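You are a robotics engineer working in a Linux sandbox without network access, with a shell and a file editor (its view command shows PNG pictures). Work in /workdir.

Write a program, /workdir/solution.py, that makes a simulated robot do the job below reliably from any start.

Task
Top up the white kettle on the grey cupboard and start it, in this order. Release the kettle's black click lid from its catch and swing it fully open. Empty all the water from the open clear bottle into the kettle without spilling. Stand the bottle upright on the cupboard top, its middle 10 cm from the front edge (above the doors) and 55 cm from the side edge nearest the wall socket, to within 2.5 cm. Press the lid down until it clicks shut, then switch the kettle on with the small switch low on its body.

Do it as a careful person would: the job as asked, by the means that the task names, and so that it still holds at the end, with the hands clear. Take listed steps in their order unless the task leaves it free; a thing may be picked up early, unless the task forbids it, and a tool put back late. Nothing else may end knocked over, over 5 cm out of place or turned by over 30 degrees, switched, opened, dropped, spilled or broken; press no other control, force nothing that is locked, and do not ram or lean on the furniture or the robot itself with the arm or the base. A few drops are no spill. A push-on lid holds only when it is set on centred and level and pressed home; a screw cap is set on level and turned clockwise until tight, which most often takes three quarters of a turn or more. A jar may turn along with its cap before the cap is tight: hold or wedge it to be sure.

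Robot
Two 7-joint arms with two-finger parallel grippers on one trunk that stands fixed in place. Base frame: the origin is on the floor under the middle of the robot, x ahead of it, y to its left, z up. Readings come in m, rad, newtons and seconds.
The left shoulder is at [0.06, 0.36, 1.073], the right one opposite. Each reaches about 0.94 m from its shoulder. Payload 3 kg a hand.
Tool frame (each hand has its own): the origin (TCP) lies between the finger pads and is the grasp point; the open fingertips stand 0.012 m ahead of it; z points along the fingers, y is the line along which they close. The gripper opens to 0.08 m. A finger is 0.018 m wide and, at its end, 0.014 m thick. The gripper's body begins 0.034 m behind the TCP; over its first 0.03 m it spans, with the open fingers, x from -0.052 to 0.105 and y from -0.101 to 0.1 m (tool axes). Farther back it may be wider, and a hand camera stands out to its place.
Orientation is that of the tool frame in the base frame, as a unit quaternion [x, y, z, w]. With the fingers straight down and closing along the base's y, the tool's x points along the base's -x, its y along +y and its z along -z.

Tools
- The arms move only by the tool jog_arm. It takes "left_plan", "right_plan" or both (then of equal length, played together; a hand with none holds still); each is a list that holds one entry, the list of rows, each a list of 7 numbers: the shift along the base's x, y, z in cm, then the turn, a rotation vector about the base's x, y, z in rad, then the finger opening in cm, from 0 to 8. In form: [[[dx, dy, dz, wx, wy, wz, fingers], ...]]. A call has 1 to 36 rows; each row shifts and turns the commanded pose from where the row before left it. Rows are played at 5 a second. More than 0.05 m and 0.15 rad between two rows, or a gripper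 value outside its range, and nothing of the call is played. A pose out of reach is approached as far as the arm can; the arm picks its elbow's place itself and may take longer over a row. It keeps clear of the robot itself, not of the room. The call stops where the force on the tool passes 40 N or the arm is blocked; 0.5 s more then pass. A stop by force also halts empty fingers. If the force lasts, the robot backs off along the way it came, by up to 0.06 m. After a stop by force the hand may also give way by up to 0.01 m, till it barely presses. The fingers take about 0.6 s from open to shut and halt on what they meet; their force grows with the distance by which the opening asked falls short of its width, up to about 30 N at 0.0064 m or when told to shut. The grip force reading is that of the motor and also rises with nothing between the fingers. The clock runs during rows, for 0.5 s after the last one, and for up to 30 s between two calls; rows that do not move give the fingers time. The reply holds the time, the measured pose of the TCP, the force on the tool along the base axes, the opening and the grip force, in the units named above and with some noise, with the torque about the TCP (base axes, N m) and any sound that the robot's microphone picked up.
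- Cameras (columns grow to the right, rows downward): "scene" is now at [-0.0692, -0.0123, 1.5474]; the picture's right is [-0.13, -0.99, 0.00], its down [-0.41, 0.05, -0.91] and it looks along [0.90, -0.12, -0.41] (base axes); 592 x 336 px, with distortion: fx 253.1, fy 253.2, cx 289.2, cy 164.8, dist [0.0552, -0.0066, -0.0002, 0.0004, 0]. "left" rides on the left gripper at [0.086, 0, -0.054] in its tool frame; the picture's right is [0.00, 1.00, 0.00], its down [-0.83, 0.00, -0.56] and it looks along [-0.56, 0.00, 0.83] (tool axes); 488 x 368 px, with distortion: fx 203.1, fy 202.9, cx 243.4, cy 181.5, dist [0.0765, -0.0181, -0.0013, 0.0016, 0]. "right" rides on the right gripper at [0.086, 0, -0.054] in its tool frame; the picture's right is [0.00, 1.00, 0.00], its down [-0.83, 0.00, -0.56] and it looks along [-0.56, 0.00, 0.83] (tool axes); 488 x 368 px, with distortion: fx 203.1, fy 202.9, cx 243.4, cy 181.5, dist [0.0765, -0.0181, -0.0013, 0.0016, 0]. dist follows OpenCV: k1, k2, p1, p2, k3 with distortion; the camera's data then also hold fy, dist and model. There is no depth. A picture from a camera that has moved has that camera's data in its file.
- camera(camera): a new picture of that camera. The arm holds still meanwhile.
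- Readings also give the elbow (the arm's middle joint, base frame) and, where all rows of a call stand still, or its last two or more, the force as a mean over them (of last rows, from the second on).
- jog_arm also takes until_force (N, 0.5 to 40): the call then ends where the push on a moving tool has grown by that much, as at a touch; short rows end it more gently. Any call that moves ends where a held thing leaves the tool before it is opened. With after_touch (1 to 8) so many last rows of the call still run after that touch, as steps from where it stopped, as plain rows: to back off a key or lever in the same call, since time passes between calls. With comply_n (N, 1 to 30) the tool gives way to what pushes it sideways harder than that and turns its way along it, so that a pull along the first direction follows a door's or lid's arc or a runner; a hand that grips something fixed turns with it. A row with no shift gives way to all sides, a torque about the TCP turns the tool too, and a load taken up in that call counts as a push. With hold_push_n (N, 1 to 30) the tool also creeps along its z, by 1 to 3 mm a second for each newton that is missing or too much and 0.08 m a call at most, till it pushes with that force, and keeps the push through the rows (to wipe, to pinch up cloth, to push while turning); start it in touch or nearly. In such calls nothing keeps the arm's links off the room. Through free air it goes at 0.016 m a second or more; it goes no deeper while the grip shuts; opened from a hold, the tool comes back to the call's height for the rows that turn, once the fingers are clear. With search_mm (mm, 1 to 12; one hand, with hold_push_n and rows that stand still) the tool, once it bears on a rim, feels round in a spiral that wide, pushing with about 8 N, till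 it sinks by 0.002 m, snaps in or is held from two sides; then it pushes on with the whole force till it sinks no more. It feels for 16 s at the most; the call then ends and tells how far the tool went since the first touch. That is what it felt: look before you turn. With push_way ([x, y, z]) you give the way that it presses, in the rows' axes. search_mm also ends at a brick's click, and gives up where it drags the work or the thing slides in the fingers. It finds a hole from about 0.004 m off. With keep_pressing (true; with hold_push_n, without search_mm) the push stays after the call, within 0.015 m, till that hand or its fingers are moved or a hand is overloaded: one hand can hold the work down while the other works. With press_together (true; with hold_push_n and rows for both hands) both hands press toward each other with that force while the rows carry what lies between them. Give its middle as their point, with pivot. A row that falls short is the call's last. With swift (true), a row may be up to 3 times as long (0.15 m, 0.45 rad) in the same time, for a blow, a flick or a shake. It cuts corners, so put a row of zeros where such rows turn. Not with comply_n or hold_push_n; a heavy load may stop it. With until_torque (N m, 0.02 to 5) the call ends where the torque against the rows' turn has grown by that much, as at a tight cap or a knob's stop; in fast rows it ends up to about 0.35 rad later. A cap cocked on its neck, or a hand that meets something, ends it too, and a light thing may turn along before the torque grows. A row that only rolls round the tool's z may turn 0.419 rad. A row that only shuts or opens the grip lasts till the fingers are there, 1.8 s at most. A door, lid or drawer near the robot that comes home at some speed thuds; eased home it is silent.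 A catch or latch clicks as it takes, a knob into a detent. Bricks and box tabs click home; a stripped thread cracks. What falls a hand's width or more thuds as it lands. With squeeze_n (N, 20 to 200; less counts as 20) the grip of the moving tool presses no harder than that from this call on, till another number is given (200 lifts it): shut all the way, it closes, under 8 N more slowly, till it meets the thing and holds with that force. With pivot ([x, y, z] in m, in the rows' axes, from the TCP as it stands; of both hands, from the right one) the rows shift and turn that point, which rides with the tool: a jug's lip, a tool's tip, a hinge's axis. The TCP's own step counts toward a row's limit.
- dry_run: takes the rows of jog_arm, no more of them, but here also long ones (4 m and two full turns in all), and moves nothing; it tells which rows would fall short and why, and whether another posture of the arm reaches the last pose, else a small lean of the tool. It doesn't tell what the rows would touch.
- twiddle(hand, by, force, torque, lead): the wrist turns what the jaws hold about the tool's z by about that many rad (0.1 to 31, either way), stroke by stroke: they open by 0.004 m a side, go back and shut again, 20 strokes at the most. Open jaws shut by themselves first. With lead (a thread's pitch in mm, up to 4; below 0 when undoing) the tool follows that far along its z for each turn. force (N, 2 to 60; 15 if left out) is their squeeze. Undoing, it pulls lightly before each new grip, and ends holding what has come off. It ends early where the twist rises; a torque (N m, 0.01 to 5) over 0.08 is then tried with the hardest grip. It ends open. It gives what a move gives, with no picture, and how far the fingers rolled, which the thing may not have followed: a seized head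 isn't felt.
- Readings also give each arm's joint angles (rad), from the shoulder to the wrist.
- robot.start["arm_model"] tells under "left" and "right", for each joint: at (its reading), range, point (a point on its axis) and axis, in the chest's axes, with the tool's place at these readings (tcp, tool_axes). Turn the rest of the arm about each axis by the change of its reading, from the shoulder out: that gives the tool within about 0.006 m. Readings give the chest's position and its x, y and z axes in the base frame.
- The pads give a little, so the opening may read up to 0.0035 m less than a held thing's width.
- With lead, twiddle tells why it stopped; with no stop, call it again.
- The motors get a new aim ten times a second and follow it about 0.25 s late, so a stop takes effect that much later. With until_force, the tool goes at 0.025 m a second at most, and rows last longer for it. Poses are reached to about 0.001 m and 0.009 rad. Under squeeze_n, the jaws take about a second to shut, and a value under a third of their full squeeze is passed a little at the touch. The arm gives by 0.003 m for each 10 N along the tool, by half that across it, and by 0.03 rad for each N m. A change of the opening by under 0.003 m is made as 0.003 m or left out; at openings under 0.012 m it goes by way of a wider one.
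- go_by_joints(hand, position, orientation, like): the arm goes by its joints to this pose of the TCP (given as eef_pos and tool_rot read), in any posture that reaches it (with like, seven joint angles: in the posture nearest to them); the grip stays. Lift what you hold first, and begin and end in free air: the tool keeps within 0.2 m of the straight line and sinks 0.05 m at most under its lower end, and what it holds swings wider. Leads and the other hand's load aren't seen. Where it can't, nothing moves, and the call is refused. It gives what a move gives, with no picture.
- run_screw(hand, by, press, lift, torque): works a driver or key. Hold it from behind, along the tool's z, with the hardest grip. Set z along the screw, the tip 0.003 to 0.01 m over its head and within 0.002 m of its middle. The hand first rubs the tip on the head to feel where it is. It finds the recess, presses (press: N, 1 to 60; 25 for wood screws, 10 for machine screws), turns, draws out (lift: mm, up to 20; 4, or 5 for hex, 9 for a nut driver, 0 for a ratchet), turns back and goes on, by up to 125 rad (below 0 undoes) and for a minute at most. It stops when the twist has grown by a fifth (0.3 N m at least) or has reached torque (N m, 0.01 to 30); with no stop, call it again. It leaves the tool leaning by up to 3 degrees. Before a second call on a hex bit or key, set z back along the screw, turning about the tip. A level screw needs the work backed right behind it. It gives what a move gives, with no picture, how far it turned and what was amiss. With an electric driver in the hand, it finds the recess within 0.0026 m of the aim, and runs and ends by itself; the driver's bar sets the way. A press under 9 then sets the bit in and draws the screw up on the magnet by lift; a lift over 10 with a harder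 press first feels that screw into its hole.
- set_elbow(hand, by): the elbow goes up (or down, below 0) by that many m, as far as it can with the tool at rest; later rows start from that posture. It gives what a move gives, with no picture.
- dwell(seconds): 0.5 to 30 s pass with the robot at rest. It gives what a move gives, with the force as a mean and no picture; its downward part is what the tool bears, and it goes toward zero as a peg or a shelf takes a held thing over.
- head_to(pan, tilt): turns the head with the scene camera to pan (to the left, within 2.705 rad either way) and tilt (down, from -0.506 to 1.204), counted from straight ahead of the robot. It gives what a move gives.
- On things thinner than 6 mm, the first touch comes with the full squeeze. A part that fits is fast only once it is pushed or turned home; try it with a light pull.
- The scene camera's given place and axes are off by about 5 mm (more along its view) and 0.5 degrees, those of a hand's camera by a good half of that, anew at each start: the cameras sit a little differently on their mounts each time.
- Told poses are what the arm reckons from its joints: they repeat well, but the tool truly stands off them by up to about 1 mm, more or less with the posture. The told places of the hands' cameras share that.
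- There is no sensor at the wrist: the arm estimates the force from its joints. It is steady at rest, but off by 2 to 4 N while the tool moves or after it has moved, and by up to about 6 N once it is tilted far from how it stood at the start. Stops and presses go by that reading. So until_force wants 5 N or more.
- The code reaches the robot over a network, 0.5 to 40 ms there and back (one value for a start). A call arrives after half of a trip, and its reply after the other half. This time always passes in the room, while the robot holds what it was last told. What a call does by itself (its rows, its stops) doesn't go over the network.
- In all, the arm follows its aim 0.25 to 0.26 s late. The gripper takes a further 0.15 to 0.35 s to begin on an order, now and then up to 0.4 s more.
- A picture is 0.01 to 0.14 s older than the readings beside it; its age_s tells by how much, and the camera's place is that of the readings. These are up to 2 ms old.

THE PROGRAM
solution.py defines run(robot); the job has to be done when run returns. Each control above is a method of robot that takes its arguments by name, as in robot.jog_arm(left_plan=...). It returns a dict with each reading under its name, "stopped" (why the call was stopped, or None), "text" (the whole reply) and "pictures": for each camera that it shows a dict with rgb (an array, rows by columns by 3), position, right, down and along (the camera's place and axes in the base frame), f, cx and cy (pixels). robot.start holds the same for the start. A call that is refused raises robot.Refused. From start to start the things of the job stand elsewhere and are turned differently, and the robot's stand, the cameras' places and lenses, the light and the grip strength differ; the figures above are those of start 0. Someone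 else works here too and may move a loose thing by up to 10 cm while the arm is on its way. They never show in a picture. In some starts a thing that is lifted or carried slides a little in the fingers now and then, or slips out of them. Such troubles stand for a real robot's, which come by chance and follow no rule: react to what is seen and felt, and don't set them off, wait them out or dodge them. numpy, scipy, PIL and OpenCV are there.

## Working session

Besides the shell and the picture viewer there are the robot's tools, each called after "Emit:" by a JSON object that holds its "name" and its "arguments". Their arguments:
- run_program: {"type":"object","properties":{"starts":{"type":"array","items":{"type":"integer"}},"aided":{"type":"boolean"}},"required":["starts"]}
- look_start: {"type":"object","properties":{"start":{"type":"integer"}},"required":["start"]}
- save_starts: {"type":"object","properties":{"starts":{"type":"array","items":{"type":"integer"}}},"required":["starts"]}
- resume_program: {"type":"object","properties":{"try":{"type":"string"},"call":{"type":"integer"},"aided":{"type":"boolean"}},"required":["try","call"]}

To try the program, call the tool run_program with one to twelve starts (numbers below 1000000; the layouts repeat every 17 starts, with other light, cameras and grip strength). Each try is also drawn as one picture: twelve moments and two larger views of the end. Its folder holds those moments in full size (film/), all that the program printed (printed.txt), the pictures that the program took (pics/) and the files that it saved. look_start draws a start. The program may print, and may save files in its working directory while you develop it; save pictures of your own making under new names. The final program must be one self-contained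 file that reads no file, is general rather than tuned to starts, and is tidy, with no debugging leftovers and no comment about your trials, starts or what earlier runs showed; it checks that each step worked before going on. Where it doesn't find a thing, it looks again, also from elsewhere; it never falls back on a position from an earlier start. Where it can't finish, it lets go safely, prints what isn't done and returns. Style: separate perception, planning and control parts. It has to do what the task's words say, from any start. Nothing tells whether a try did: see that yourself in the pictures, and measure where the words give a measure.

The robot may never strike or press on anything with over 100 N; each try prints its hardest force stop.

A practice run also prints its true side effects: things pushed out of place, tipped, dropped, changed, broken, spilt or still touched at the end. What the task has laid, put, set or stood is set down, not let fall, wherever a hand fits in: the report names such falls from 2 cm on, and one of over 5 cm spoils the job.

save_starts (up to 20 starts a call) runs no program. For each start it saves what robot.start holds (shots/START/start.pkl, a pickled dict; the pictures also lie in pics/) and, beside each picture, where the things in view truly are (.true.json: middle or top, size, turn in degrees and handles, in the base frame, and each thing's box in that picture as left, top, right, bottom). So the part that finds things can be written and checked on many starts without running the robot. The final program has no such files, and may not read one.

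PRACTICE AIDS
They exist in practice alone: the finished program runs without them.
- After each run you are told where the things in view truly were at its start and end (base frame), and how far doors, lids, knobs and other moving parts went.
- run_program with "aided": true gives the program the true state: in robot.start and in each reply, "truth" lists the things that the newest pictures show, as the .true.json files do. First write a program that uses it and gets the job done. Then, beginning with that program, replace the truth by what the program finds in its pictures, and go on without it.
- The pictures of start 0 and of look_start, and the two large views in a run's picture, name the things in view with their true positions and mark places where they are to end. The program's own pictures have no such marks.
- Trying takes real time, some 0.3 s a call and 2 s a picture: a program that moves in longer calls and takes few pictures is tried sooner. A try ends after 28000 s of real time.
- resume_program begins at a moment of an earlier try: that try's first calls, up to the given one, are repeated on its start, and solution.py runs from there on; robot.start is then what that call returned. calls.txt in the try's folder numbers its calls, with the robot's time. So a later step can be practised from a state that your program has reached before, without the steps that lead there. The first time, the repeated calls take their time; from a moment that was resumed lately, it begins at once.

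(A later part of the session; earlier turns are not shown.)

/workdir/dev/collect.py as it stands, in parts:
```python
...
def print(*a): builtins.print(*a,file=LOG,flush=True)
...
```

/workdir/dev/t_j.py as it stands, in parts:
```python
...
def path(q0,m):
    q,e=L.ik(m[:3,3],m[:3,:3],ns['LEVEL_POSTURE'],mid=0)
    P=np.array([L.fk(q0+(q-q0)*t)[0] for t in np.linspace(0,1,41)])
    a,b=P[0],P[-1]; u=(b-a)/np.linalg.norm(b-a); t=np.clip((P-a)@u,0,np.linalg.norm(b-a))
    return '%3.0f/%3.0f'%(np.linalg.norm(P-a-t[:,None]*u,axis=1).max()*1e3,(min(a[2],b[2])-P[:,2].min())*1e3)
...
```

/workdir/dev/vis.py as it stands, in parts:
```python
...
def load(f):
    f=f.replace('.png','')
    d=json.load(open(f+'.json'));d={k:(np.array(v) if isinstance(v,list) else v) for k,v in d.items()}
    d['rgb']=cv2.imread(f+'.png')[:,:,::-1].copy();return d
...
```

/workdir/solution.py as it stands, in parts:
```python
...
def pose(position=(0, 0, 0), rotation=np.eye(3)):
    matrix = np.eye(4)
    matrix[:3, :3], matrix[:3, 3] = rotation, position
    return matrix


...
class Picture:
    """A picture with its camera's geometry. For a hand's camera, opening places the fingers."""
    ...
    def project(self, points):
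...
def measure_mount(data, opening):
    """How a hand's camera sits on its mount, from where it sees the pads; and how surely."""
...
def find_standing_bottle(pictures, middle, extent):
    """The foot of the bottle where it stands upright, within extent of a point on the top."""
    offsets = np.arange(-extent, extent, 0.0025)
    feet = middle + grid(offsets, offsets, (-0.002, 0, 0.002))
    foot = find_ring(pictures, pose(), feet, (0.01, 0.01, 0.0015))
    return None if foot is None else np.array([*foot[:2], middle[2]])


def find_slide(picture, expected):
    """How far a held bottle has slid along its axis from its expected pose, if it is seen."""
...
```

Emit:
{"name": "run_program", "arguments": {"starts": [100,101,102,103,104,105,106,107,108]}}

```text
start 100: the program ran to its end; ended at 181 s after 104 calls; force stops 0; side effects: none; picture: runs/024_start100/film.png
truly, at the start (base frame, m): kettle lid middle [0.811, -0.105, 1.075], turned to -0.0 degrees (shut 0.0, open 82.0); water bottle middle [0.701, 0.113, 0.966], turned 122.0 degrees; kettle middle [0.81, -0.133, 0.974], turned -90.0 degrees; drinks cupboard top top [0.827, 0.2, 0.86], turned -90.0 degrees; kettle switch middle [0.713, -0.157, 0.898], turned to 0.0 degrees (shut 0.0, open 14.0)
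truly, at the end (base frame, m): kettle lid middle [0.811, -0.106, 1.075], turned to -0.0 degrees (shut 0.0, open 82.0); water bottle middle [0.713, 0.249, 0.966], turned 133.0 degrees; kettle middle [0.81, -0.134, 0.974], turned -90.0 degrees; drinks cupboard top top [0.827, 0.2, 0.86], turned -90.0 degrees; kettle switch middle [0.714, -0.156, 0.888], turned to 14.0 degrees (shut 0.0, open 14.0); kettle base middle [0.81, -0.102, 0.871], turned -90.0 degrees; teaspoon middle [0.69, 0.369, 0.867], turned 110.0 degrees; kettle cord middle [0.957, -0.191, 0.9]; lid middle [0.77, 0.339, 0.866], turned 90.0 degrees; cup lid middle [0.85, 0.459, 0.979], turned -90.0 degrees; kettle plug middle [1.022, -0.24, 0.99], turned -90.0 degrees
truly, parts that move: kettle lid turns from 0 (shut) to 82 (open) degrees: -0 at the start, -0 to 82 on the way, -0 at the end; kettle switch turns from 0 (shut) to 14 (open) degrees: 0 at the start, 0 to 14 on the way, 14 at the end
Done: the kettle is topped up, shut and switched on, and the bottle stands at its place.

start 101: the program ran to its end; ended at 180 s after 104 calls; force stops 0; side effects: none; picture: runs/024_start101/film.png
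truly, at the start (base frame, m): kettle lid middle [0.761, -0.055, 1.075], turned to -0.0 degrees (shut 0.0, open 82.0); water bottle middle [0.659, 0.155, 0.966], turned 66.0 degrees; kettle middle [0.76, -0.083, 0.974], turned -90.0 degrees; drinks cupboard top top [0.777, 0.25, 0.86], turned -90.0 degrees; kettle switch middle [0.663, -0.107, 0.898], turned to 0.0 degrees (shut 0.0, open 14.0)
truly, at the end (base frame, m): kettle lid middle [0.761, -0.056, 1.075], turned to -0.0 degrees (shut 0.0, open 82.0); water bottle middle [0.664, 0.298, 0.966], turned 79.0 degrees; kettle middle [0.76, -0.084, 0.974], turned -90.0 degrees; drinks cupboard top top [0.777, 0.25, 0.86], turned -90.0 degrees; kettle switch middle [0.664, -0.107, 0.888], turned to 14.0 degrees (shut 0.0, open 14.0); kettle base middle [0.76, -0.052, 0.871], turned -90.0 degrees; kettle cord middle [0.907, -0.141, 0.9]; teaspoon middle [0.64, 0.437, 0.867], turned 110.0 degrees; lid middle [0.72, 0.407, 0.866], turned 90.0 degrees; kettle plug middle [0.972, -0.19, 0.99], turned -90.0 degrees
truly, parts that move: kettle lid turns from 0 (shut) to 82 (open) degrees: -0 at the start, -0 to 82 on the way, -0 at the end; kettle switch turns from 0 (shut) to 14 (open) degrees: 0 at the start, 0 to 14 on the way, 14 at the end
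Done: the kettle is topped up, shut and switched on, and the bottle stands at its place.

start 102: the program ran to its end; ended at 182 s after 105 calls; force stops 0; side effects: none; picture: runs/024_start102/film.png
truly, at the start (base frame, m): kettle lid middle [0.811, -0.155, 1.075], turned to -0.0 degrees (shut 0.0, open 82.0); water bottle middle [0.7, 0.184, 0.966], turned 176.0 degrees; kettle middle [0.81, -0.183, 0.974], turned -90.0 degrees; drinks cupboard top top [0.827, 0.15, 0.86], turned -90.0 degrees; kettle switch middle [0.713, -0.207, 0.898], turned to 0.0 degrees (shut 0.0, open 14.0)
truly, at the end (base frame, m): kettle lid middle [0.811, -0.155, 1.075], turned to -0.0 degrees (shut 0.0, open 82.0); water bottle middle [0.712, 0.202, 0.966], turned 179.0 degrees; kettle middle [0.81, -0.183, 0.974], turned -90.0 degrees; drinks cupboard top top [0.827, 0.15, 0.86], turned -90.0 degrees; kettle switch middle [0.714, -0.206, 0.888], turned to 14.0 degrees (shut 0.0, open 14.0); kettle base middle [0.81, -0.152, 0.871], turned -90.0 degrees; teaspoon middle [0.69, 0.323, 0.867], turned 110.0 degrees; kettle cord middle [0.957, -0.241, 0.9]; lid middle [0.77, 0.293, 0.866], turned 90.0 degrees; cup lid middle [0.85, 0.413, 0.979], turned -90.0 degrees; kettle plug middle [1.022, -0.29, 0.99], turned -90.0 degrees
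truly, parts that move: kettle lid turns from 0 (shut) to 82 (open) degrees: -0 at the start, -0 to 82 on the way, -0 at the end; kettle switch turns from 0 (shut) to 14 (open) degrees: 0 at the start, 0 to 14 on the way, 14 at the end
Done: the kettle is topped up, shut and switched on, and the bottle stands at its place.

start 103: the program ran to its end; ended at 179 s after 104 calls; force stops 0; side effects: none; picture: runs/024_start103/film.png
truly, at the start (base frame, m): kettle lid middle [0.861, -0.155, 1.075], turned to -0.0 degrees (shut 0.0, open 82.0); water bottle middle [0.73, 0.073, 0.966], turned -39.0 degrees; kettle middle [0.86, -0.183, 0.974], turned -90.0 degrees; drinks cupboard top top [0.877, 0.15, 0.86], turned -90.0 degrees; kettle switch middle [0.763, -0.207, 0.898], turned to 0.0 degrees (shut 0.0, open 14.0)
truly, at the end (base frame, m): kettle lid middle [0.861, -0.156, 1.075], turned to -0.0 degrees (shut 0.0, open 82.0); water bottle middle [0.767, 0.199, 0.966], turned -29.0 degrees; kettle middle [0.86, -0.184, 0.974], turned -90.0 degrees; drinks cupboard top top [0.877, 0.15, 0.86], turned -90.0 degrees; kettle switch middle [0.764, -0.206, 0.888], turned to 14.0 degrees (shut 0.0, open 14.0); kettle base middle [0.86, -0.152, 0.871], turned -90.0 degrees; teaspoon middle [0.699, 0.28, 0.867], turned 110.0 degrees; cup lid middle [0.859, 0.37, 0.979], turned -90.0 degrees; lid middle [0.779, 0.25, 0.866], turned 90.0 degrees; kettle cord middle [1.007, -0.241, 0.9]; kettle plug middle [1.072, -0.29, 0.99], turned -90.0 degrees; white paper cup middle [0.859, 0.37, 0.918], turned -90.0 degrees
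truly, parts that move: kettle lid turns from 0 (shut) to 82 (open) degrees: -0 at the start, -0 to 82 on the way, -0 at the end; kettle switch turns from 0 (shut) to 14 (open) degrees: 0 at the start, 0 to 14 on the way, 14 at the end
Done: the kettle is topped up, shut and switched on, and the bottle stands at its place.

start 104: the program ran to its end; ended at 180 s after 104 calls; force stops 0; side effects: none; picture: runs/024_start104/film.png
truly, at the start (base frame, m): kettle lid middle [0.861, -0.105, 1.075], turned to -0.0 degrees (shut 0.0, open 82.0); water bottle middle [0.768, 0.184, 0.966], turned -136.0 degrees; kettle middle [0.86, -0.133, 0.974], turned -90.0 degrees; drinks cupboard top top [0.877, 0.2, 0.86], turned -90.0 degrees; kettle switch middle [0.763, -0.157, 0.898], turned to 0.0 degrees (shut 0.0, open 14.0)
truly, at the end (base frame, m): kettle lid middle [0.861, -0.106, 1.075], turned to -0.0 degrees (shut 0.0, open 82.0); water bottle middle [0.764, 0.252, 0.966], turned -144.0 degrees; kettle middle [0.86, -0.134, 0.974], turned -91.0 degrees; drinks cupboard top top [0.877, 0.2, 0.86], turned -90.0 degrees; kettle switch middle [0.764, -0.156, 0.888], turned to 14.0 degrees (shut 0.0, open 14.0); kettle base middle [0.86, -0.102, 0.871], turned -90.0 degrees; teaspoon middle [0.703, 0.33, 0.867], turned 110.0 degrees; cup lid middle [0.863, 0.42, 0.979], turned -90.0 degrees; lid middle [0.783, 0.3, 0.866], turned 90.0 degrees; kettle cord middle [1.007, -0.191, 0.9]; kettle plug middle [1.072, -0.24, 0.99], turned -90.0 degrees
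truly, parts that move: kettle lid turns from 0 (shut) to 82 (open) degrees: -0 at the start, -0 to 82 on the way, -0 at the end; kettle switch turns from 0 (shut) to 14 (open) degrees: 0 at the start, 0 to 14 on the way, 14 at the end
Done: the kettle is topped up, shut and switched on, and the bottle stands at its place.

start 105: the program ran to its end; ended at 184 s after 104 calls; force stops 0; side effects: none; picture: runs/024_start105/film.png
truly, at the start (base frame, m): kettle lid middle [0.861, -0.105, 1.075], turned to -0.0 degrees (shut 0.0, open 82.0); water bottle middle [0.785, 0.141, 0.966], turned 40.0 degrees; kettle middle [0.86, -0.133, 0.974], turned -90.0 degrees; drinks cupboard top top [0.877, 0.2, 0.86], turned -90.0 degrees; kettle switch middle [0.763, -0.157, 0.898], turned to 0.0 degrees (shut 0.0, open 14.0)
truly, at the end (base frame, m): kettle lid middle [0.861, -0.106, 1.075], turned to -0.0 degrees (shut 0.0, open 82.0); water bottle middle [0.766, 0.252, 0.966], turned 46.0 degrees; kettle middle [0.86, -0.134, 0.974], turned -90.0 degrees; drinks cupboard top top [0.877, 0.2, 0.86], turned -90.0 degrees; kettle switch middle [0.764, -0.157, 0.888], turned to 14.0 degrees (shut 0.0, open 14.0); kettle base middle [0.86, -0.102, 0.871], turned -90.0 degrees; kettle cord middle [1.007, -0.191, 0.9]; teaspoon middle [0.74, 0.401, 0.867], turned 110.0 degrees; lid middle [0.82, 0.371, 0.866], turned 90.0 degrees; kettle plug middle [1.072, -0.24, 0.99], turned -90.0 degrees
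truly, parts that move: kettle lid turns from 0 (shut) to 82 (open) degrees: -0 at the start, -0 to 82 on the way, -0 at the end; kettle switch turns from 0 (shut) to 14 (open) degrees: 0 at the start, 0 to 14 on the way, 14 at the end
Done: the kettle is topped up, shut and switched on, and the bottle stands at its place.

start 106: the program ran to its end; ended at 178 s after 104 calls; force stops 0; side effects: none; picture: runs/024_start106/film.png
truly, at the start (base frame, m): kettle lid middle [0.811, -0.105, 1.075], turned to -0.0 degrees (shut 0.0, open 82.0); water bottle middle [0.735, 0.179, 0.966], turned 91.0 degrees; kettle middle [0.81, -0.133, 0.974], turned -90.0 degrees; drinks cupboard top top [0.827, 0.2, 0.86], turned -90.0 degrees; kettle switch middle [0.713, -0.157, 0.898], turned to 0.0 degrees (shut 0.0, open 14.0)
truly, at the end (base frame, m): kettle lid middle [0.812, -0.106, 1.075], turned to -0.0 degrees (shut 0.0, open 82.0); water bottle middle [0.716, 0.248, 0.966], turned 94.0 degrees; kettle middle [0.811, -0.134, 0.974], turned -91.0 degrees; drinks cupboard top top [0.827, 0.2, 0.86], turned -90.0 degrees; kettle switch middle [0.715, -0.155, 0.888], turned to 14.0 degrees (shut 0.0, open 14.0); kettle base middle [0.81, -0.102, 0.871], turned -90.0 degrees; cup lid middle [0.801, 0.42, 0.979], turned -90.0 degrees; teaspoon middle [0.641, 0.33, 0.867], turned 110.0 degrees; lid middle [0.721, 0.3, 0.866], turned 90.0 degrees; kettle cord middle [0.957, -0.191, 0.9]; kettle plug middle [1.022, -0.24, 0.99], turned -90.0 degrees; white paper cup middle [0.801, 0.42, 0.918], turned -90.0 degrees
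truly, parts that move: kettle lid turns from 0 (shut) to 82 (open) degrees: -0 at the start, -0 to 82 on the way, -0 at the end; kettle switch turns from 0 (shut) to 14 (open) degrees: 0 at the start, 0 to 14 on the way, 14 at the end
Done: the kettle is topped up, shut and switched on, and the bottle stands at its place.

start 107: the program ran to its end; ended at 180 s after 104 calls; force stops 0; side effects: none; picture: runs/024_start107/film.png
truly, at the start (base frame, m): kettle lid middle [0.811, -0.055, 1.075], turned to -0.0 degrees (shut 0.0, open 82.0); water bottle middle [0.715, 0.246, 0.966], turned 132.0 degrees; kettle middle [0.81, -0.083, 0.974], turned -90.0 degrees; drinks cupboard top top [0.827, 0.25, 0.86], turned -90.0 degrees; kettle switch middle [0.713, -0.107, 0.898], turned to 0.0 degrees (shut 0.0, open 14.0)
truly, at the end (base frame, m): kettle lid middle [0.812, -0.056, 1.075], turned to -0.0 degrees (shut 0.0, open 82.0); water bottle middle [0.718, 0.294, 0.966], turned 137.0 degrees; kettle middle [0.811, -0.084, 0.974], turned -91.0 degrees; drinks cupboard top top [0.827, 0.25, 0.86], turned -90.0 degrees; kettle switch middle [0.715, -0.106, 0.888], turned to 14.0 degrees (shut 0.0, open 14.0); kettle base middle [0.81, -0.052, 0.871], turned -90.0 degrees; teaspoon middle [0.671, 0.38, 0.867], turned 110.0 degrees; cup lid middle [0.831, 0.47, 0.979], turned -90.0 degrees; kettle cord middle [0.957, -0.141, 0.9]; lid middle [0.751, 0.35, 0.866], turned 90.0 degrees; kettle plug middle [1.022, -0.19, 0.99], turned -90.0 degrees
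truly, parts that move: kettle lid turns from 0 (shut) to 82 (open) degrees: -0 at the start, -0 to 82 on the way, -0 at the end; kettle switch turns from 0 (shut) to 14 (open) degrees: 0 at the start, 0 to 14 on the way, 14 at the end
Done: the kettle is topped up, shut and switched on, and the bottle stands at its place.

start 108: the program ran to its end; ended at 183 s after 104 calls; force stops 0; side effects: none; picture: runs/024_start108/film.png
truly, at the start (base frame, m): kettle lid middle [0.811, -0.105, 1.075], turned to -0.0 degrees (shut 0.0, open 82.0); water bottle middle [0.716, 0.229, 0.966], turned -90.0 degrees; kettle middle [0.81, -0.133, 0.974], turned -90.0 degrees; drinks cupboard top top [0.827, 0.2, 0.86], turned -90.0 degrees; kettle switch middle [0.713, -0.157, 0.898], turned to 0.0 degrees (shut 0.0, open 14.0)
truly, at the end (base frame, m): kettle lid middle [0.811, -0.106, 1.075], turned to -0.0 degrees (shut 0.0, open 82.0); water bottle middle [0.714, 0.252, 0.966], turned -86.0 degrees; kettle middle [0.81, -0.134, 0.974], turned -90.0 degrees; drinks cupboard top top [0.827, 0.2, 0.86], turned -90.0 degrees; kettle switch middle [0.714, -0.157, 0.888], turned to 14.0 degrees (shut 0.0, open 14.0); kettle base middle [0.81, -0.102, 0.871], turned -90.0 degrees; teaspoon middle [0.69, 0.36, 0.867], turned 110.0 degrees; kettle cord middle [0.957, -0.191, 0.9]; lid middle [0.77, 0.33, 0.866], turned 90.0 degrees; cup lid middle [0.85, 0.45, 0.979], turned -90.0 degrees; kettle plug middle [1.022, -0.24, 0.99], turned -90.0 degrees
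truly, parts that move: kettle lid turns from 0 (shut) to 82 (open) degrees: -0 at the start, -0 to 82 on the way, -0 at the end; kettle switch turns from 0 (shut) to 14 (open) degrees: 0 at the start, 0 to 14 on the way, 14 at the end
Done: the kettle is topped up, shut and switched on, and the bottle stands at its place.
```

```bash
cd /workdir; diff <(cut -d' ' -f4 runs/024_start102/calls.txt) <(cut -d' ' -f4 runs/024_start103/calls.txt); sed -n 66,80p runs/024_start102/calls.txt | tr '\n' ';'; cat > dev/empt.py <<'EOF'
import sys, glob, json, numpy as np
from PIL import Image, ImageDraw
sys.path.insert(0,'/workdir')
import solution as S
runs=sys.argv[1:]
W=Image.new('RGB',(170*len(runs),2*330))
for i,d in enumerate(runs):
    rs=sorted(glob.glob(d+'/pics/*_right.png'))
    ls=sorted(glob.glob(d+'/pics/*_left.png'))
    # left pictures: 000, search, front edge, bottle search, 3 approach, placed, search
    for row,(f) in enumerate((ls[3], ls[-2])):
        j=json.load(open(f[:-3]+'json')); j=j.get('camera',j) if isinstance(j.get('camera'),dict) else j
        im=Image.open(f).convert('RGB'); j['rgb']=np.array(im)
        P=S.Picture(j)
        foot=S.find_standing_bottle([P],np.array([0.75,0.2,0.86]),0.25)
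        c=P.project(foot+(0,0,0.11))
        W.paste(im.crop((int(c[0])-28,int(c[1])-55,int(c[0])+28,int(c[1])+55)).resize((168,330),Image.LANCZOS),(170*i,330*row))
    ImageDraw.Draw(W).text((170*i+3,3),d.split('_')[-1],fill=(255,0,0))
W.save('dev/v.png')
EOF
python dev/empt.py runs/024_start10?
```

```text
68d67
< dwell
66 105.2 s dwell;67 107.7 s dwell;68 110.2 s dwell;69 117.1 s jog_arm;70 120.5 s jog_arm;71 126.4 s jog_arm;72 126.4 s camera;73 127.8 s jog_arm;74 128.5 s jog_arm;75 129.6 s jog_arm;76 130.7 s jog_arm;77 132.8 s jog_arm;78 135.2 s jog_arm;79 135.2 s camera;80 135.2 s camera;Traceback (most recent call last):
  File "/workdir/dev/empt.py", line 16, in <module>
    c=P.project(foot+(0,0,0.11))
                ~~~~^~~~~~~~~~~
TypeError: unsupported operand type(s) for +: 'NoneType' and 'tuple'
```

View /workdir/dev/v.png

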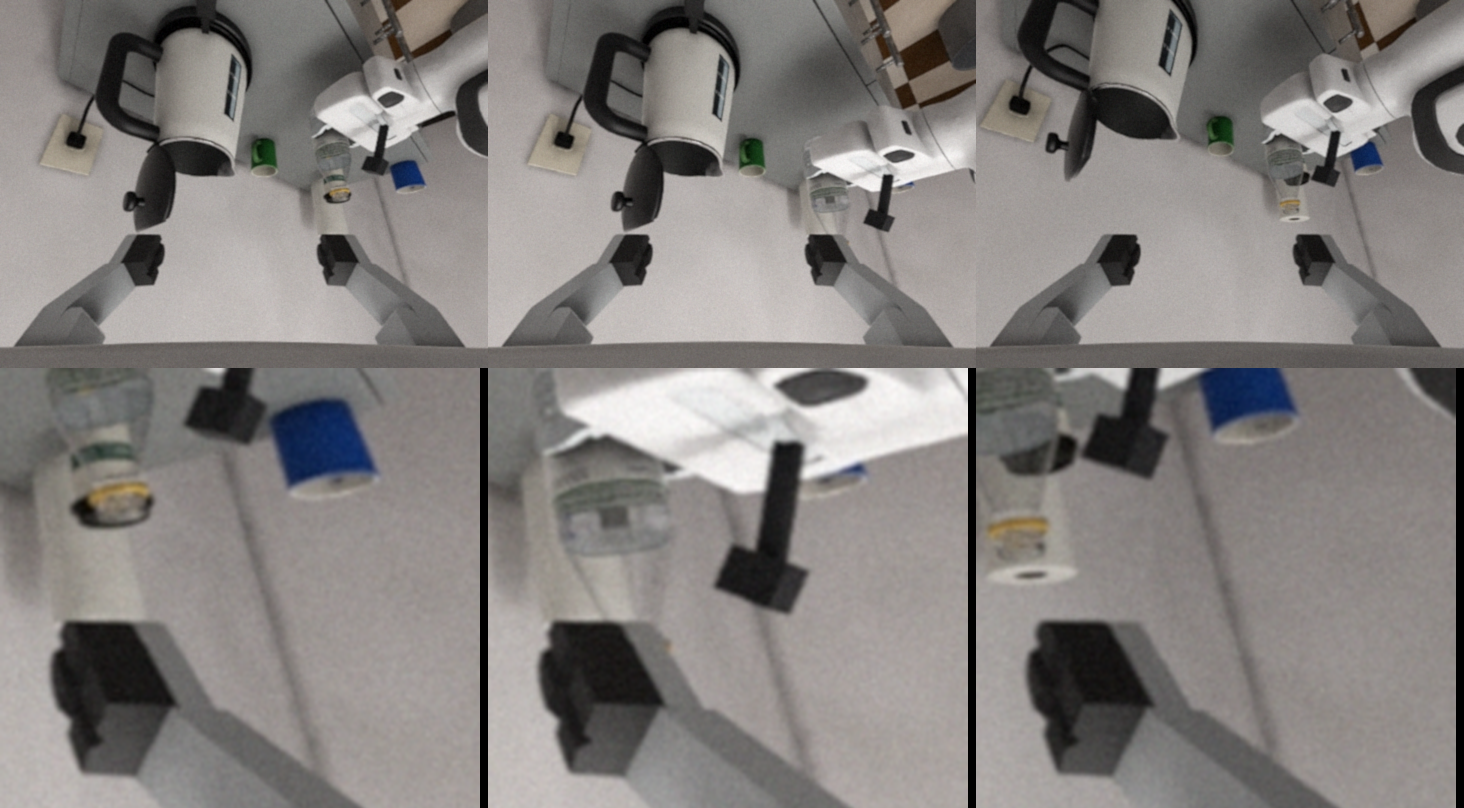

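```bash
cd /workdir; cat > dev/empt.py <<'EOF'
import sys, glob, json, numpy as np
from PIL import Image, ImageDraw
sys.path.insert(0,'/workdir')
import solution as S
def load(f):
    j=json.load(open(f[:-3]+'json')); im=Image.open(f).convert('RGB'); j['rgb']=np.array(im); return j, im
runs=sys.argv[1:]
W=Image.new('RGB',(170*len(runs),2*330))
for i,d in enumerate(runs):
    rs=sorted(glob.glob(d+'/pics/*_right.png'))
    ls=sorted(glob.glob(d+'/pics/*_left.png'))
    for row,f in enumerate((ls[3], ls[-2])):
        n=int(f.split('/')[-1][:3])
        g=[r for r in rs if int(r.split('/')[-1][:3])>n][0]
        (jl,il),(jr,ir)=load(f),load(g)
        Ps=[S.Picture(j,0.08,S.measure_mount(j,0.08)[0]) for j in (jl,jr)]
        single=[S.find_standing_bottle([P],np.array([0.75,0.2,0.86]),0.25) for P in Ps]
        foot=S.find_standing_bottle(Ps,np.array([0.75,0.2,0.86]),0.25)
        print(d[-3:],row,[None if s is None else np.round(s[:2],3).tolist() for s in single+[foot]])
        c=Ps[1].project(foot+(0,0,0.11))
        W.paste(ir.crop((int(c[0])-28,int(c[1])-55,int(c[0])+28,int(c[1])+55)).rotate(180).resize((168,330),Image.LANCZOS),(170*i,330*row))
    ImageDraw.Draw(W).text((170*i+3,3),d.split('_')[-1],fill=(255,0,0))
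W.save('dev/v2.png')
EOF
python dev/empt.py runs/024_start10? && echo ok
```

```text
100 0 [[0.701, 0.115], [0.698, 0.105], [0.701, 0.115]]
100 1 [[0.711, 0.251], None, [0.713, 0.249]]
101 0 [[0.66, 0.156], [0.653, 0.144], [0.66, 0.155]]
101 1 [[0.662, 0.299], [0.662, 0.294], [0.662, 0.294]]
102 0 [[0.696, 0.183], [0.7, 0.18], [0.698, 0.183]]
102 1 [[0.708, 0.2], [0.714, 0.204], [0.71, 0.199]]
103 0 [None, [0.728, 0.067], [0.73, 0.072]]
103 1 [[0.766, 0.2], [0.764, 0.188], [0.768, 0.199]]
104 0 [[0.765, 0.184], [0.767, 0.185], [0.765, 0.184]]
104 1 [[0.759, 0.252], [0.764, 0.252], [0.762, 0.251]]
105 0 [[0.784, 0.143], [0.777, 0.13], [0.786, 0.141]]
105 1 [[0.766, 0.253], None, [0.766, 0.253]]
106 0 [[0.734, 0.182], None, [0.736, 0.18]]
106 1 [[0.716, 0.25], [0.714, 0.237], [0.717, 0.249]]
107 0 [[0.712, 0.247], None, [0.712, 0.247]]
107 1 [[0.715, 0.294], None, [0.717, 0.293]]
108 0 [[0.711, 0.23], [0.711, 0.215], [0.714, 0.228]]
108 1 [[0.71, 0.252], [0.712, 0.247], [0.713, 0.25]]
ok
```

View /workdir/dev/v2.png

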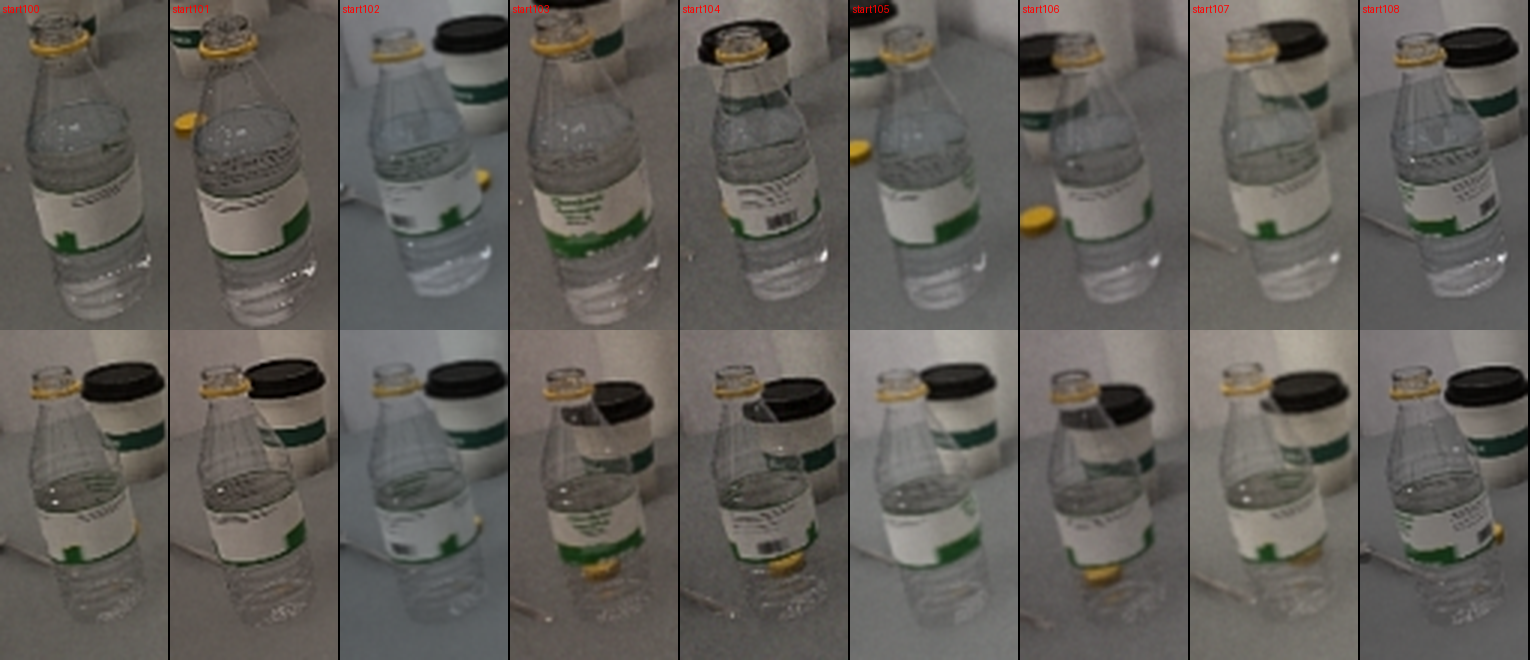

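Emit:
{"name": "run_program", "arguments": {"starts": [109,110,111,112,113,114,115,116]}}

```text
start 109: the program ran to its end; ended at 174 s after 104 calls; force stops 0; side effects: none; picture: runs/025_start109/film.png
truly, at the start (base frame, m): kettle lid middle [0.811, -0.155, 1.075], turned to -0.0 degrees (shut 0.0, open 82.0); water bottle middle [0.704, 0.091, 0.966], turned 157.0 degrees; kettle middle [0.81, -0.183, 0.974], turned -90.0 degrees; drinks cupboard top top [0.827, 0.15, 0.86], turned -90.0 degrees; kettle switch middle [0.713, -0.207, 0.898], turned to 0.0 degrees (shut 0.0, open 14.0)
truly, at the end (base frame, m): kettle lid middle [0.811, -0.156, 1.075], turned to -0.0 degrees (shut 0.0, open 82.0); water bottle middle [0.714, 0.198, 0.966], turned 166.0 degrees; kettle middle [0.81, -0.184, 0.974], turned -91.0 degrees; drinks cupboard top top [0.827, 0.15, 0.86], turned -90.0 degrees; kettle switch middle [0.715, -0.207, 0.888], turned to 14.0 degrees (shut 0.0, open 14.0); kettle base middle [0.81, -0.152, 0.871], turned -90.0 degrees; kettle cord middle [0.957, -0.241, 0.9]; teaspoon middle [0.69, 0.348, 0.867], turned 110.0 degrees; kettle plug middle [1.022, -0.29, 0.99], turned -90.0 degrees; lid middle [0.77, 0.318, 0.866], turned 90.0 degrees
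truly, parts that move: kettle lid turns from 0 (shut) to 82 (open) degrees: -0 at the start, -0 to 82 on the way, -0 at the end; kettle switch turns from 0 (shut) to 14 (open) degrees: 0 at the start, 0 to 14 on the way, 14 at the end
Done: the kettle is topped up, shut and switched on, and the bottle stands at its place.

start 110: the program ran to its end; ended at 176 s after 105 calls; force stops 0; side effects: none; picture: runs/025_start110/film.png
truly, at the start (base frame, m): kettle lid middle [0.861, -0.105, 1.075], turned to -0.0 degrees (shut 0.0, open 82.0); water bottle middle [0.77, 0.155, 0.966], turned 121.0 degrees; kettle middle [0.86, -0.133, 0.974], turned -90.0 degrees; drinks cupboard top top [0.877, 0.2, 0.86], turned -90.0 degrees; kettle switch middle [0.763, -0.157, 0.898], turned to 0.0 degrees (shut 0.0, open 14.0)
truly, at the end (base frame, m): kettle lid middle [0.861, -0.106, 1.075], turned to -0.0 degrees (shut 0.0, open 82.0); water bottle middle [0.764, 0.251, 0.966], turned 125.0 degrees; kettle middle [0.86, -0.134, 0.974], turned -90.0 degrees; drinks cupboard top top [0.877, 0.2, 0.86], turned -90.0 degrees; kettle switch middle [0.764, -0.157, 0.888], turned to 14.0 degrees (shut 0.0, open 14.0); kettle base middle [0.86, -0.102, 0.871], turned -90.0 degrees; kettle cord middle [1.007, -0.191, 0.9]; teaspoon middle [0.74, 0.38, 0.867], turned 110.0 degrees; lid middle [0.82, 0.35, 0.866], turned 90.0 degrees; kettle plug middle [1.072, -0.24, 0.99], turned -90.0 degrees; cup lid middle [0.9, 0.47, 0.979], turned -90.0 degrees
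truly, parts that move: kettle lid turns from 0 (shut) to 82 (open) degrees: -0 at the start, -0 to 82 on the way, -0 at the end; kettle switch turns from 0 (shut) to 14 (open) degrees: 0 at the start, 0 to 14 on the way, 14 at the end
Done: the kettle is topped up, shut and switched on, and the bottle stands at its place.

start 111: the program ran to its end; ended at 176 s after 104 calls; force stops 0; side effects: none; picture: runs/025_start111/film.png
truly, at the start (base frame, m): kettle lid middle [0.861, -0.155, 1.075], turned to -0.0 degrees (shut 0.0, open 82.0); water bottle middle [0.765, 0.141, 0.966], turned -64.0 degrees; kettle middle [0.86, -0.183, 0.974], turned -90.0 degrees; drinks cupboard top top [0.877, 0.15, 0.86], turned -90.0 degrees; kettle switch middle [0.764, -0.207, 0.898], turned to 0.0 degrees (shut 0.0, open 14.0)
truly, at the end (base frame, m): kettle lid middle [0.861, -0.155, 1.075], turned to -0.0 degrees (shut 0.0, open 82.0); water bottle middle [0.766, 0.199, 0.966], turned -60.0 degrees; kettle middle [0.86, -0.183, 0.974], turned -90.0 degrees; drinks cupboard top top [0.877, 0.15, 0.86], turned -90.0 degrees; kettle switch middle [0.765, -0.207, 0.888], turned to 14.0 degrees (shut 0.0, open 14.0); kettle base middle [0.86, -0.152, 0.871], turned -90.0 degrees; teaspoon middle [0.706, 0.28, 0.867], turned 110.0 degrees; cup lid middle [0.866, 0.37, 0.979], turned -90.0 degrees; lid middle [0.786, 0.25, 0.866], turned 90.0 degrees; kettle cord middle [1.007, -0.241, 0.9]; kettle plug middle [1.072, -0.29, 0.99], turned -90.0 degrees
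truly, parts that move: kettle lid turns from 0 (shut) to 82 (open) degrees: -0 at the start, -0 to 82 on the way, -0 at the end; kettle switch turns from 0 (shut) to 14 (open) degrees: 0 at the start, 0 to 14 on the way, 14 at the end
Done: the kettle is topped up, shut and switched on, and the bottle stands at its place.

start 112: the program ran to its end; ended at 201 s after 124 calls; force stops 0; side effects: none; picture: runs/025_start112/film.png
truly, at the start (base frame, m): kettle lid middle [0.811, -0.105, 1.075], turned to -0.0 degrees (shut 0.0, open 82.0); water bottle middle [0.739, 0.148, 0.966], turned -30.0 degrees; kettle middle [0.81, -0.133, 0.974], turned -90.0 degrees; drinks cupboard top top [0.827, 0.2, 0.86], turned -90.0 degrees; kettle switch middle [0.713, -0.157, 0.898], turned to 0.0 degrees (shut 0.0, open 14.0)
truly, at the end (base frame, m): kettle lid middle [0.81, -0.105, 1.075], turned to -0.0 degrees (shut 0.0, open 82.0); water bottle middle [0.717, 0.252, 0.966], turned -24.0 degrees; kettle middle [0.81, -0.133, 0.974], turned -90.0 degrees; drinks cupboard top top [0.827, 0.2, 0.86], turned -90.0 degrees; kettle switch middle [0.714, -0.157, 0.888], turned to 14.0 degrees (shut 0.0, open 14.0); kettle base middle [0.81, -0.102, 0.871], turned -90.0 degrees; kettle cord middle [0.957, -0.191, 0.9]; teaspoon middle [0.69, 0.381, 0.867], turned 110.0 degrees; lid middle [0.77, 0.351, 0.866], turned 90.0 degrees; kettle plug middle [1.022, -0.24, 0.99], turned -90.0 degrees; cup lid middle [0.85, 0.471, 0.979], turned -90.0 degrees
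truly, parts that move: kettle lid turns from 0 (shut) to 82 (open) degrees: -0 at the start, -0 to 82 on the way, -0 at the end; kettle switch turns from 0 (shut) to 14 (open) degrees: 0 at the start, 0 to 14 on the way, 14 at the end
Done: the kettle is topped up, shut and switched on, and the bottle stands at its place.

start 113: the program ran to its end; ended at 176 s after 104 calls; force stops 0; side effects: none; picture: runs/025_start113/film.png
truly, at the start (base frame, m): kettle lid middle [0.811, -0.105, 1.075], turned to -0.0 degrees (shut 0.0, open 82.0); water bottle middle [0.719, 0.257, 0.966], turned -68.0 degrees; kettle middle [0.81, -0.133, 0.974], turned -90.0 degrees; drinks cupboard top top [0.827, 0.2, 0.86], turned -90.0 degrees; kettle switch middle [0.713, -0.157, 0.898], turned to 0.0 degrees (shut 0.0, open 14.0)
truly, at the end (base frame, m): kettle lid middle [0.811, -0.106, 1.075], turned to -0.0 degrees (shut 0.0, open 82.0); water bottle middle [0.711, 0.25, 0.966], turned -65.0 degrees; kettle middle [0.81, -0.134, 0.974], turned -91.0 degrees; drinks cupboard top top [0.827, 0.2, 0.86], turned -90.0 degrees; kettle switch middle [0.714, -0.156, 0.888], turned to 14.0 degrees (shut 0.0, open 14.0); kettle base middle [0.81, -0.102, 0.871], turned -90.0 degrees; kettle cord middle [0.957, -0.191, 0.9]; teaspoon middle [0.69, 0.401, 0.867], turned 110.0 degrees; kettle plug middle [1.022, -0.24, 0.99], turned -90.0 degrees; lid middle [0.77, 0.371, 0.866], turned 90.0 degrees
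truly, parts that move: kettle lid turns from 0 (shut) to 82 (open) degrees: -0 at the start, -0 to 82 on the way, -0 at the end; kettle switch turns from 0 (shut) to 14 (open) degrees: 0 at the start, 0 to 14 on the way, 14 at the end
Done: the kettle is topped up, shut and switched on, and the bottle stands at its place.

start 114: the program ran to its end; ended at 212 s after 129 calls; force stops 0; side effects: none; picture: runs/025_start114/film.png
truly, at the start (base frame, m): kettle lid middle [0.811, -0.055, 1.075], turned to -0.0 degrees (shut 0.0, open 82.0); water bottle middle [0.702, 0.198, 0.966], turned -26.0 degrees; kettle middle [0.81, -0.083, 0.974], turned -90.0 degrees; drinks cupboard top top [0.827, 0.25, 0.86], turned -90.0 degrees; kettle switch middle [0.713, -0.107, 0.898], turned to 0.0 degrees (shut 0.0, open 14.0)
truly, at the end (base frame, m): kettle lid middle [0.812, -0.056, 1.075], turned to -0.0 degrees (shut 0.0, open 82.0); water bottle middle [0.714, 0.298, 0.966], turned -22.0 degrees; kettle middle [0.811, -0.084, 0.974], turned -91.0 degrees; drinks cupboard top top [0.827, 0.25, 0.86], turned -90.0 degrees; kettle switch middle [0.715, -0.106, 0.888], turned to 14.0 degrees (shut 0.0, open 14.0); kettle base middle [0.81, -0.052, 0.871], turned -90.0 degrees; kettle cord middle [0.957, -0.141, 0.9]; teaspoon middle [0.69, 0.451, 0.867], turned 110.0 degrees; kettle plug middle [1.022, -0.19, 0.99], turned -90.0 degrees; lid middle [0.77, 0.421, 0.866], turned 90.0 degrees
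truly, parts that move: kettle lid turns from 0 (shut) to 82 (open) degrees: -0 at the start, -0 to 82 on the way, -0 at the end; kettle switch turns from 0 (shut) to 14 (open) degrees: 0 at the start, 0 to 14 on the way, 14 at the end
Done: the kettle is topped up, shut and switched on, and the bottle stands at its place.

start 115: the program ran to its end; ended at 179 s after 105 calls; force stops 0; side effects: none; picture: runs/025_start115/film.png
truly, at the start (base frame, m): kettle lid middle [0.861, -0.155, 1.075], turned to -0.0 degrees (shut 0.0, open 82.0); water bottle middle [0.752, 0.13, 0.966], turned 128.0 degrees; kettle middle [0.86, -0.183, 0.974], turned -90.0 degrees; drinks cupboard top top [0.877, 0.15, 0.86], turned -90.0 degrees; kettle switch middle [0.764, -0.207, 0.898], turned to 0.0 degrees (shut 0.0, open 14.0)
truly, at the end (base frame, m): kettle lid middle [0.861, -0.155, 1.075], turned to -0.0 degrees (shut 0.0, open 82.0); water bottle middle [0.762, 0.2, 0.966], turned 133.0 degrees; kettle middle [0.86, -0.183, 0.974], turned -90.0 degrees; drinks cupboard top top [0.877, 0.15, 0.86], turned -90.0 degrees; kettle switch middle [0.765, -0.206, 0.888], turned to 14.0 degrees (shut 0.0, open 14.0); kettle base middle [0.86, -0.152, 0.871], turned -90.0 degrees; teaspoon middle [0.74, 0.309, 0.867], turned 110.0 degrees; kettle cord middle [1.007, -0.241, 0.9]; lid middle [0.82, 0.279, 0.866], turned 90.0 degrees; cup lid middle [0.9, 0.399, 0.979], turned -90.0 degrees; kettle plug middle [1.072, -0.29, 0.99], turned -90.0 degrees
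truly, parts that move: kettle lid turns from 0 (shut) to 82 (open) degrees: -0 at the start, -0 to 82 on the way, -0 at the end; kettle switch turns from 0 (shut) to 14 (open) degrees: 0 at the start, 0 to 14 on the way, 14 at the end
Done: the kettle is topped up, shut and switched on, and the bottle stands at its place.

start 116: the program ran to its end; ended at 171 s after 104 calls; force stops 0; side effects: none; picture: runs/025_start116/film.png
truly, at the start (base frame, m): kettle lid middle [0.861, -0.105, 1.075], turned to -0.0 degrees (shut 0.0, open 82.0); water bottle middle [0.755, 0.123, 0.966], turned -140.0 degrees; kettle middle [0.86, -0.133, 0.974], turned -90.0 degrees; drinks cupboard top top [0.877, 0.2, 0.86], turned -90.0 degrees; kettle switch middle [0.763, -0.157, 0.898], turned to 0.0 degrees (shut 0.0, open 14.0)
truly, at the end (base frame, m): kettle lid middle [0.861, -0.105, 1.075], turned to -0.0 degrees (shut 0.0, open 82.0); water bottle middle [0.763, 0.251, 0.966], turned -123.0 degrees; kettle middle [0.86, -0.133, 0.974], turned -90.0 degrees; drinks cupboard top top [0.877, 0.2, 0.86], turned -90.0 degrees; kettle switch middle [0.764, -0.157, 0.888], turned to 14.0 degrees (shut 0.0, open 14.0); kettle base middle [0.86, -0.102, 0.871], turned -90.0 degrees; kettle cord middle [1.007, -0.191, 0.9]; teaspoon middle [0.74, 0.391, 0.867], turned 110.0 degrees; lid middle [0.82, 0.361, 0.866], turned 90.0 degrees; kettle plug middle [1.072, -0.24, 0.99], turned -90.0 degrees
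truly, parts that move: kettle lid turns from 0 (shut) to 82 (open) degrees: -0 at the start, -0 to 82 on the way, -0 at the end; kettle switch turns from 0 (shut) to 14 (open) degrees: 0 at the start, 0 to 14 on the way, 14 at the end
Done: the kettle is topped up, shut and switched on, and the bottle stands at its place.
```

```bash
cd /workdir; for s in 112 114; do echo == $s; cut -d' ' -f1,2,4 runs/025_start$s/calls.txt | sed 's/jog_arm/J/; s/camera/C/' | tr '\n' ';' | cut -c380-2200; echo; ls runs/025_start$s/pics | grep png | sed 's/.png//; s/_left/L/; s/_right/R/; s/_scene/S/' | tr '\n' ' '; echo; done;  ls runs/025_start113/pics | grep png | sed 's/.png//; s/_left/L/; s/_right/R/; s/_scene/S/' | tr '\n' ' '
```

```text
== 112
J;38 51.6 C;39 52.9 J;40 54.1 J;41 55.4 J;42 56.3 J;43 58.4 J;44 60.9 J;45 61.0 C;46 61.0 C;47 64.4 J;48 64.4 C;49 65.8 J;50 65.8 C;51 67.1 J;52 67.2 C;53 69.1 J;54 71.5 J;55 73.2 J;56 73.2 C;57 75.0 J;58 75.0 C;59 77.2 J;60 77.2 C;61 81.2 J;62 81.3 C;63 81.3 C;64 88.5 J;65 88.6 C;66 88.6 C;67 95.0 J;68 95.1 C;69 95.1 C;70 100.0 J;71 100.0 C;72 100.1 C;73 104.8 J;74 104.8 C;75 104.9 C;76 109.6 J;77 109.6 C;78 109.7 C;79 114.2 J;80 114.3 C;81 114.3 C;82 119.0 J;83 119.0 C;84 119.1 C;85 123.8 J;86 126.3 dwell;87 128.8 dwell;88 136.3 J;89 139.7 J;90 145.5 J;91 145.5 C;92 146.8 J;93 148.4 J;94 149.6 J;95 150.7 J;96 152.9 J;97 155.2 J;98 155.2 C;99 155.3 C;100 157.9 J;101 160.5 J;102 165.1 go_by_joints;103 166.2 head_to;104 166.2 C;105 166.2 C;106 166.3 C;107 170.3 J;108 170.3 C;109 175.0 J;110 175.0 C;111 177.2 J;112 178.9 J;113 183.2 J;114 185.5 J;115 186.7 J;116 188.2 J;117 188.2 C;118 191.8 J;119 191.9 C;120 194.0 J;121 197.1 J;122 199.2 J;123 199.2 C;124 201.2 J;

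000L 000R 000S 004S 005L 006R 008R 013L 014R 017R 025R 029L 030R 032L 035L 037L 042R 044R 053L 054R 057L 059L 061L 066R 068R 071R 073R 074R 077R 078R 081R 082R 084R 085R 088R 089R 092R 093R 095R 096R 099R 100R 110R 118L 119R 125S 126L 127R 129R 132R 140R 142R 147R 
== 114
J;38 51.6 C;39 54.0 J;40 54.0 C;41 58.0 J;42 58.1 C;43 58.1 C;44 65.0 J;45 65.0 C;46 65.1 C;47 71.1 J;48 71.2 C;49 71.2 C;50 76.2 J;51 76.3 C;52 76.3 C;53 81.0 J;54 81.0 C;55 81.1 C;56 85.8 J;57 85.8 C;58 85.9 C;59 90.5 J;60 90.6 C;61 90.6 C;62 95.3 J;63 95.3 C;64 95.4 C;65 100.2 J;66 102.7 dwell;67 105.2 dwell;68 112.4 J;69 115.7 J;70 121.6 J;71 121.6 C;72 122.9 J;73 124.2 J;74 125.4 J;75 126.4 J;76 128.7 J;77 131.4 J;78 131.4 C;79 131.5 C;80 133.9 J;81 133.9 C;82 134.0 C;83 137.3 J;84 137.4 C;85 139.0 J;86 139.0 C;87 140.4 J;88 140.4 C;89 142.4 J;90 144.4 J;91 146.1 J;92 146.1 C;93 147.9 J;94 149.9 J;95 155.9 J;96 156.0 C;97 157.4 J;98 158.2 J;99 159.1 J;100 160.1 J;101 162.2 J;102 164.7 J;103 164.8 C;104 164.8 C;105 167.5 J;106 170.1 J;107 174.6 go_by_joints;108 175.6 head_to;109 175.7 C;110 175.7 C;111 175.8 C;112 180.2 J;113 180.3 C;114 185.0 J;115 185.0 C;116 187.1 J;117 189.2 J;118 193.6 J;119 196.0 J;120 197.1 J;121 198.8 J;122 198.9 C;123 202.6 J;124 202.6 C;125 204.7 J;126 207.9 J;127 210.0 J;128 210.1 C;129 212.0 J;

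000L 000R 000S 004S 005L 006R 008R 013L 014R 017R 025R 029L 030R 032L 035L 037L 042R 044R 047R 049R 050R 053R 054R 057R 058R 061R 062R 064R 065R 068R 069R 071R 072R 075R 076R 086R 094L 095R 097L 098R 101L 103L 105L 110R 115R 123L 124R 130S 131L 132R 134R 137R 145R 147R 152R 
000L 000R 000S 004S 005L 006R 008R 013L 014R 017R 025R 029L 030R 032L 035L 037L 042R 044R 047R 049R 050R 053R 054R 057R 058R 061R 062R 064R 065R 068R 069R 071R 072R 075R 076R 086R 094L 095R 101S 102L 103R 105R 108R 116R 119R 123R 
```

```bash
cd /workdir; python - <<'EOF'
import sys, json, numpy as np
from PIL import Image, ImageDraw
import solution as S
def load(d,n):
    f=f'runs/025_start{d}/pics/{n}'; j=json.load(open(f+'.json')); im=Image.open(f+'.png').convert('RGB'); j['rgb']=np.array(im); return j, im
def pic(d,n):
    j,_=load(d,n); j0,_=load(d,'005_left' if 'left' in n else '006_right')
    return S.Picture(j,0.08,S.measure_mount(j0,0.08)[0])
for a,b in (('094_left','095_right'),('097_left','098_right'),('123_left','124_right')):
    print(a, S.find_standing_bottle([pic(114,a),pic(114,b)],np.array([0.75,0.3,0.86]),0.2))
for n in ('086_right','115_right'):
    print(n, S.find_standing_bottle([pic(114,n)],np.array([0.715,0.3,0.86]),0.05))
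for n,z in (('042_right',0.86),('066_right',0.89)):
    print(112,n,S.find_slide(pic(112,n),S.pose((0.739,0.148,0.89))))
W=Image.new('RGB',(488*3,368*2))
for i,(d,n) in enumerate(((112,'042_right'),(112,'044_right'),(112,'066_right'),(114,'086_right'),(114,'095_right'),(114,'094_left'))):
    im=load(d,n)[1]
    if 'right' in n: im=im.rotate(180).crop((20,130,264,314)).resize((488,368),Image.LANCZOS)
    W.paste(im,(488*(i%3),368*(i//3))); ImageDraw.Draw(W).text((488*(i%3)+4,368*(i//3)+4),f'{d} {n}',fill=(255,0,0))
W.save('dev/v3.png')
EOF
```

```text
094_left [0.70957747 0.28421347 0.86      ]
097_left [0.70941209 0.28451414 0.86      ]
123_left [0.71450917 0.29622522 0.86      ]
086_right [0.71169434 0.28161928 0.86      ]
115_right [0.71249797 0.28297042 0.86      ]
112 042_right -0.03297133960458912
112 066_right -0.0032143675479342215
```

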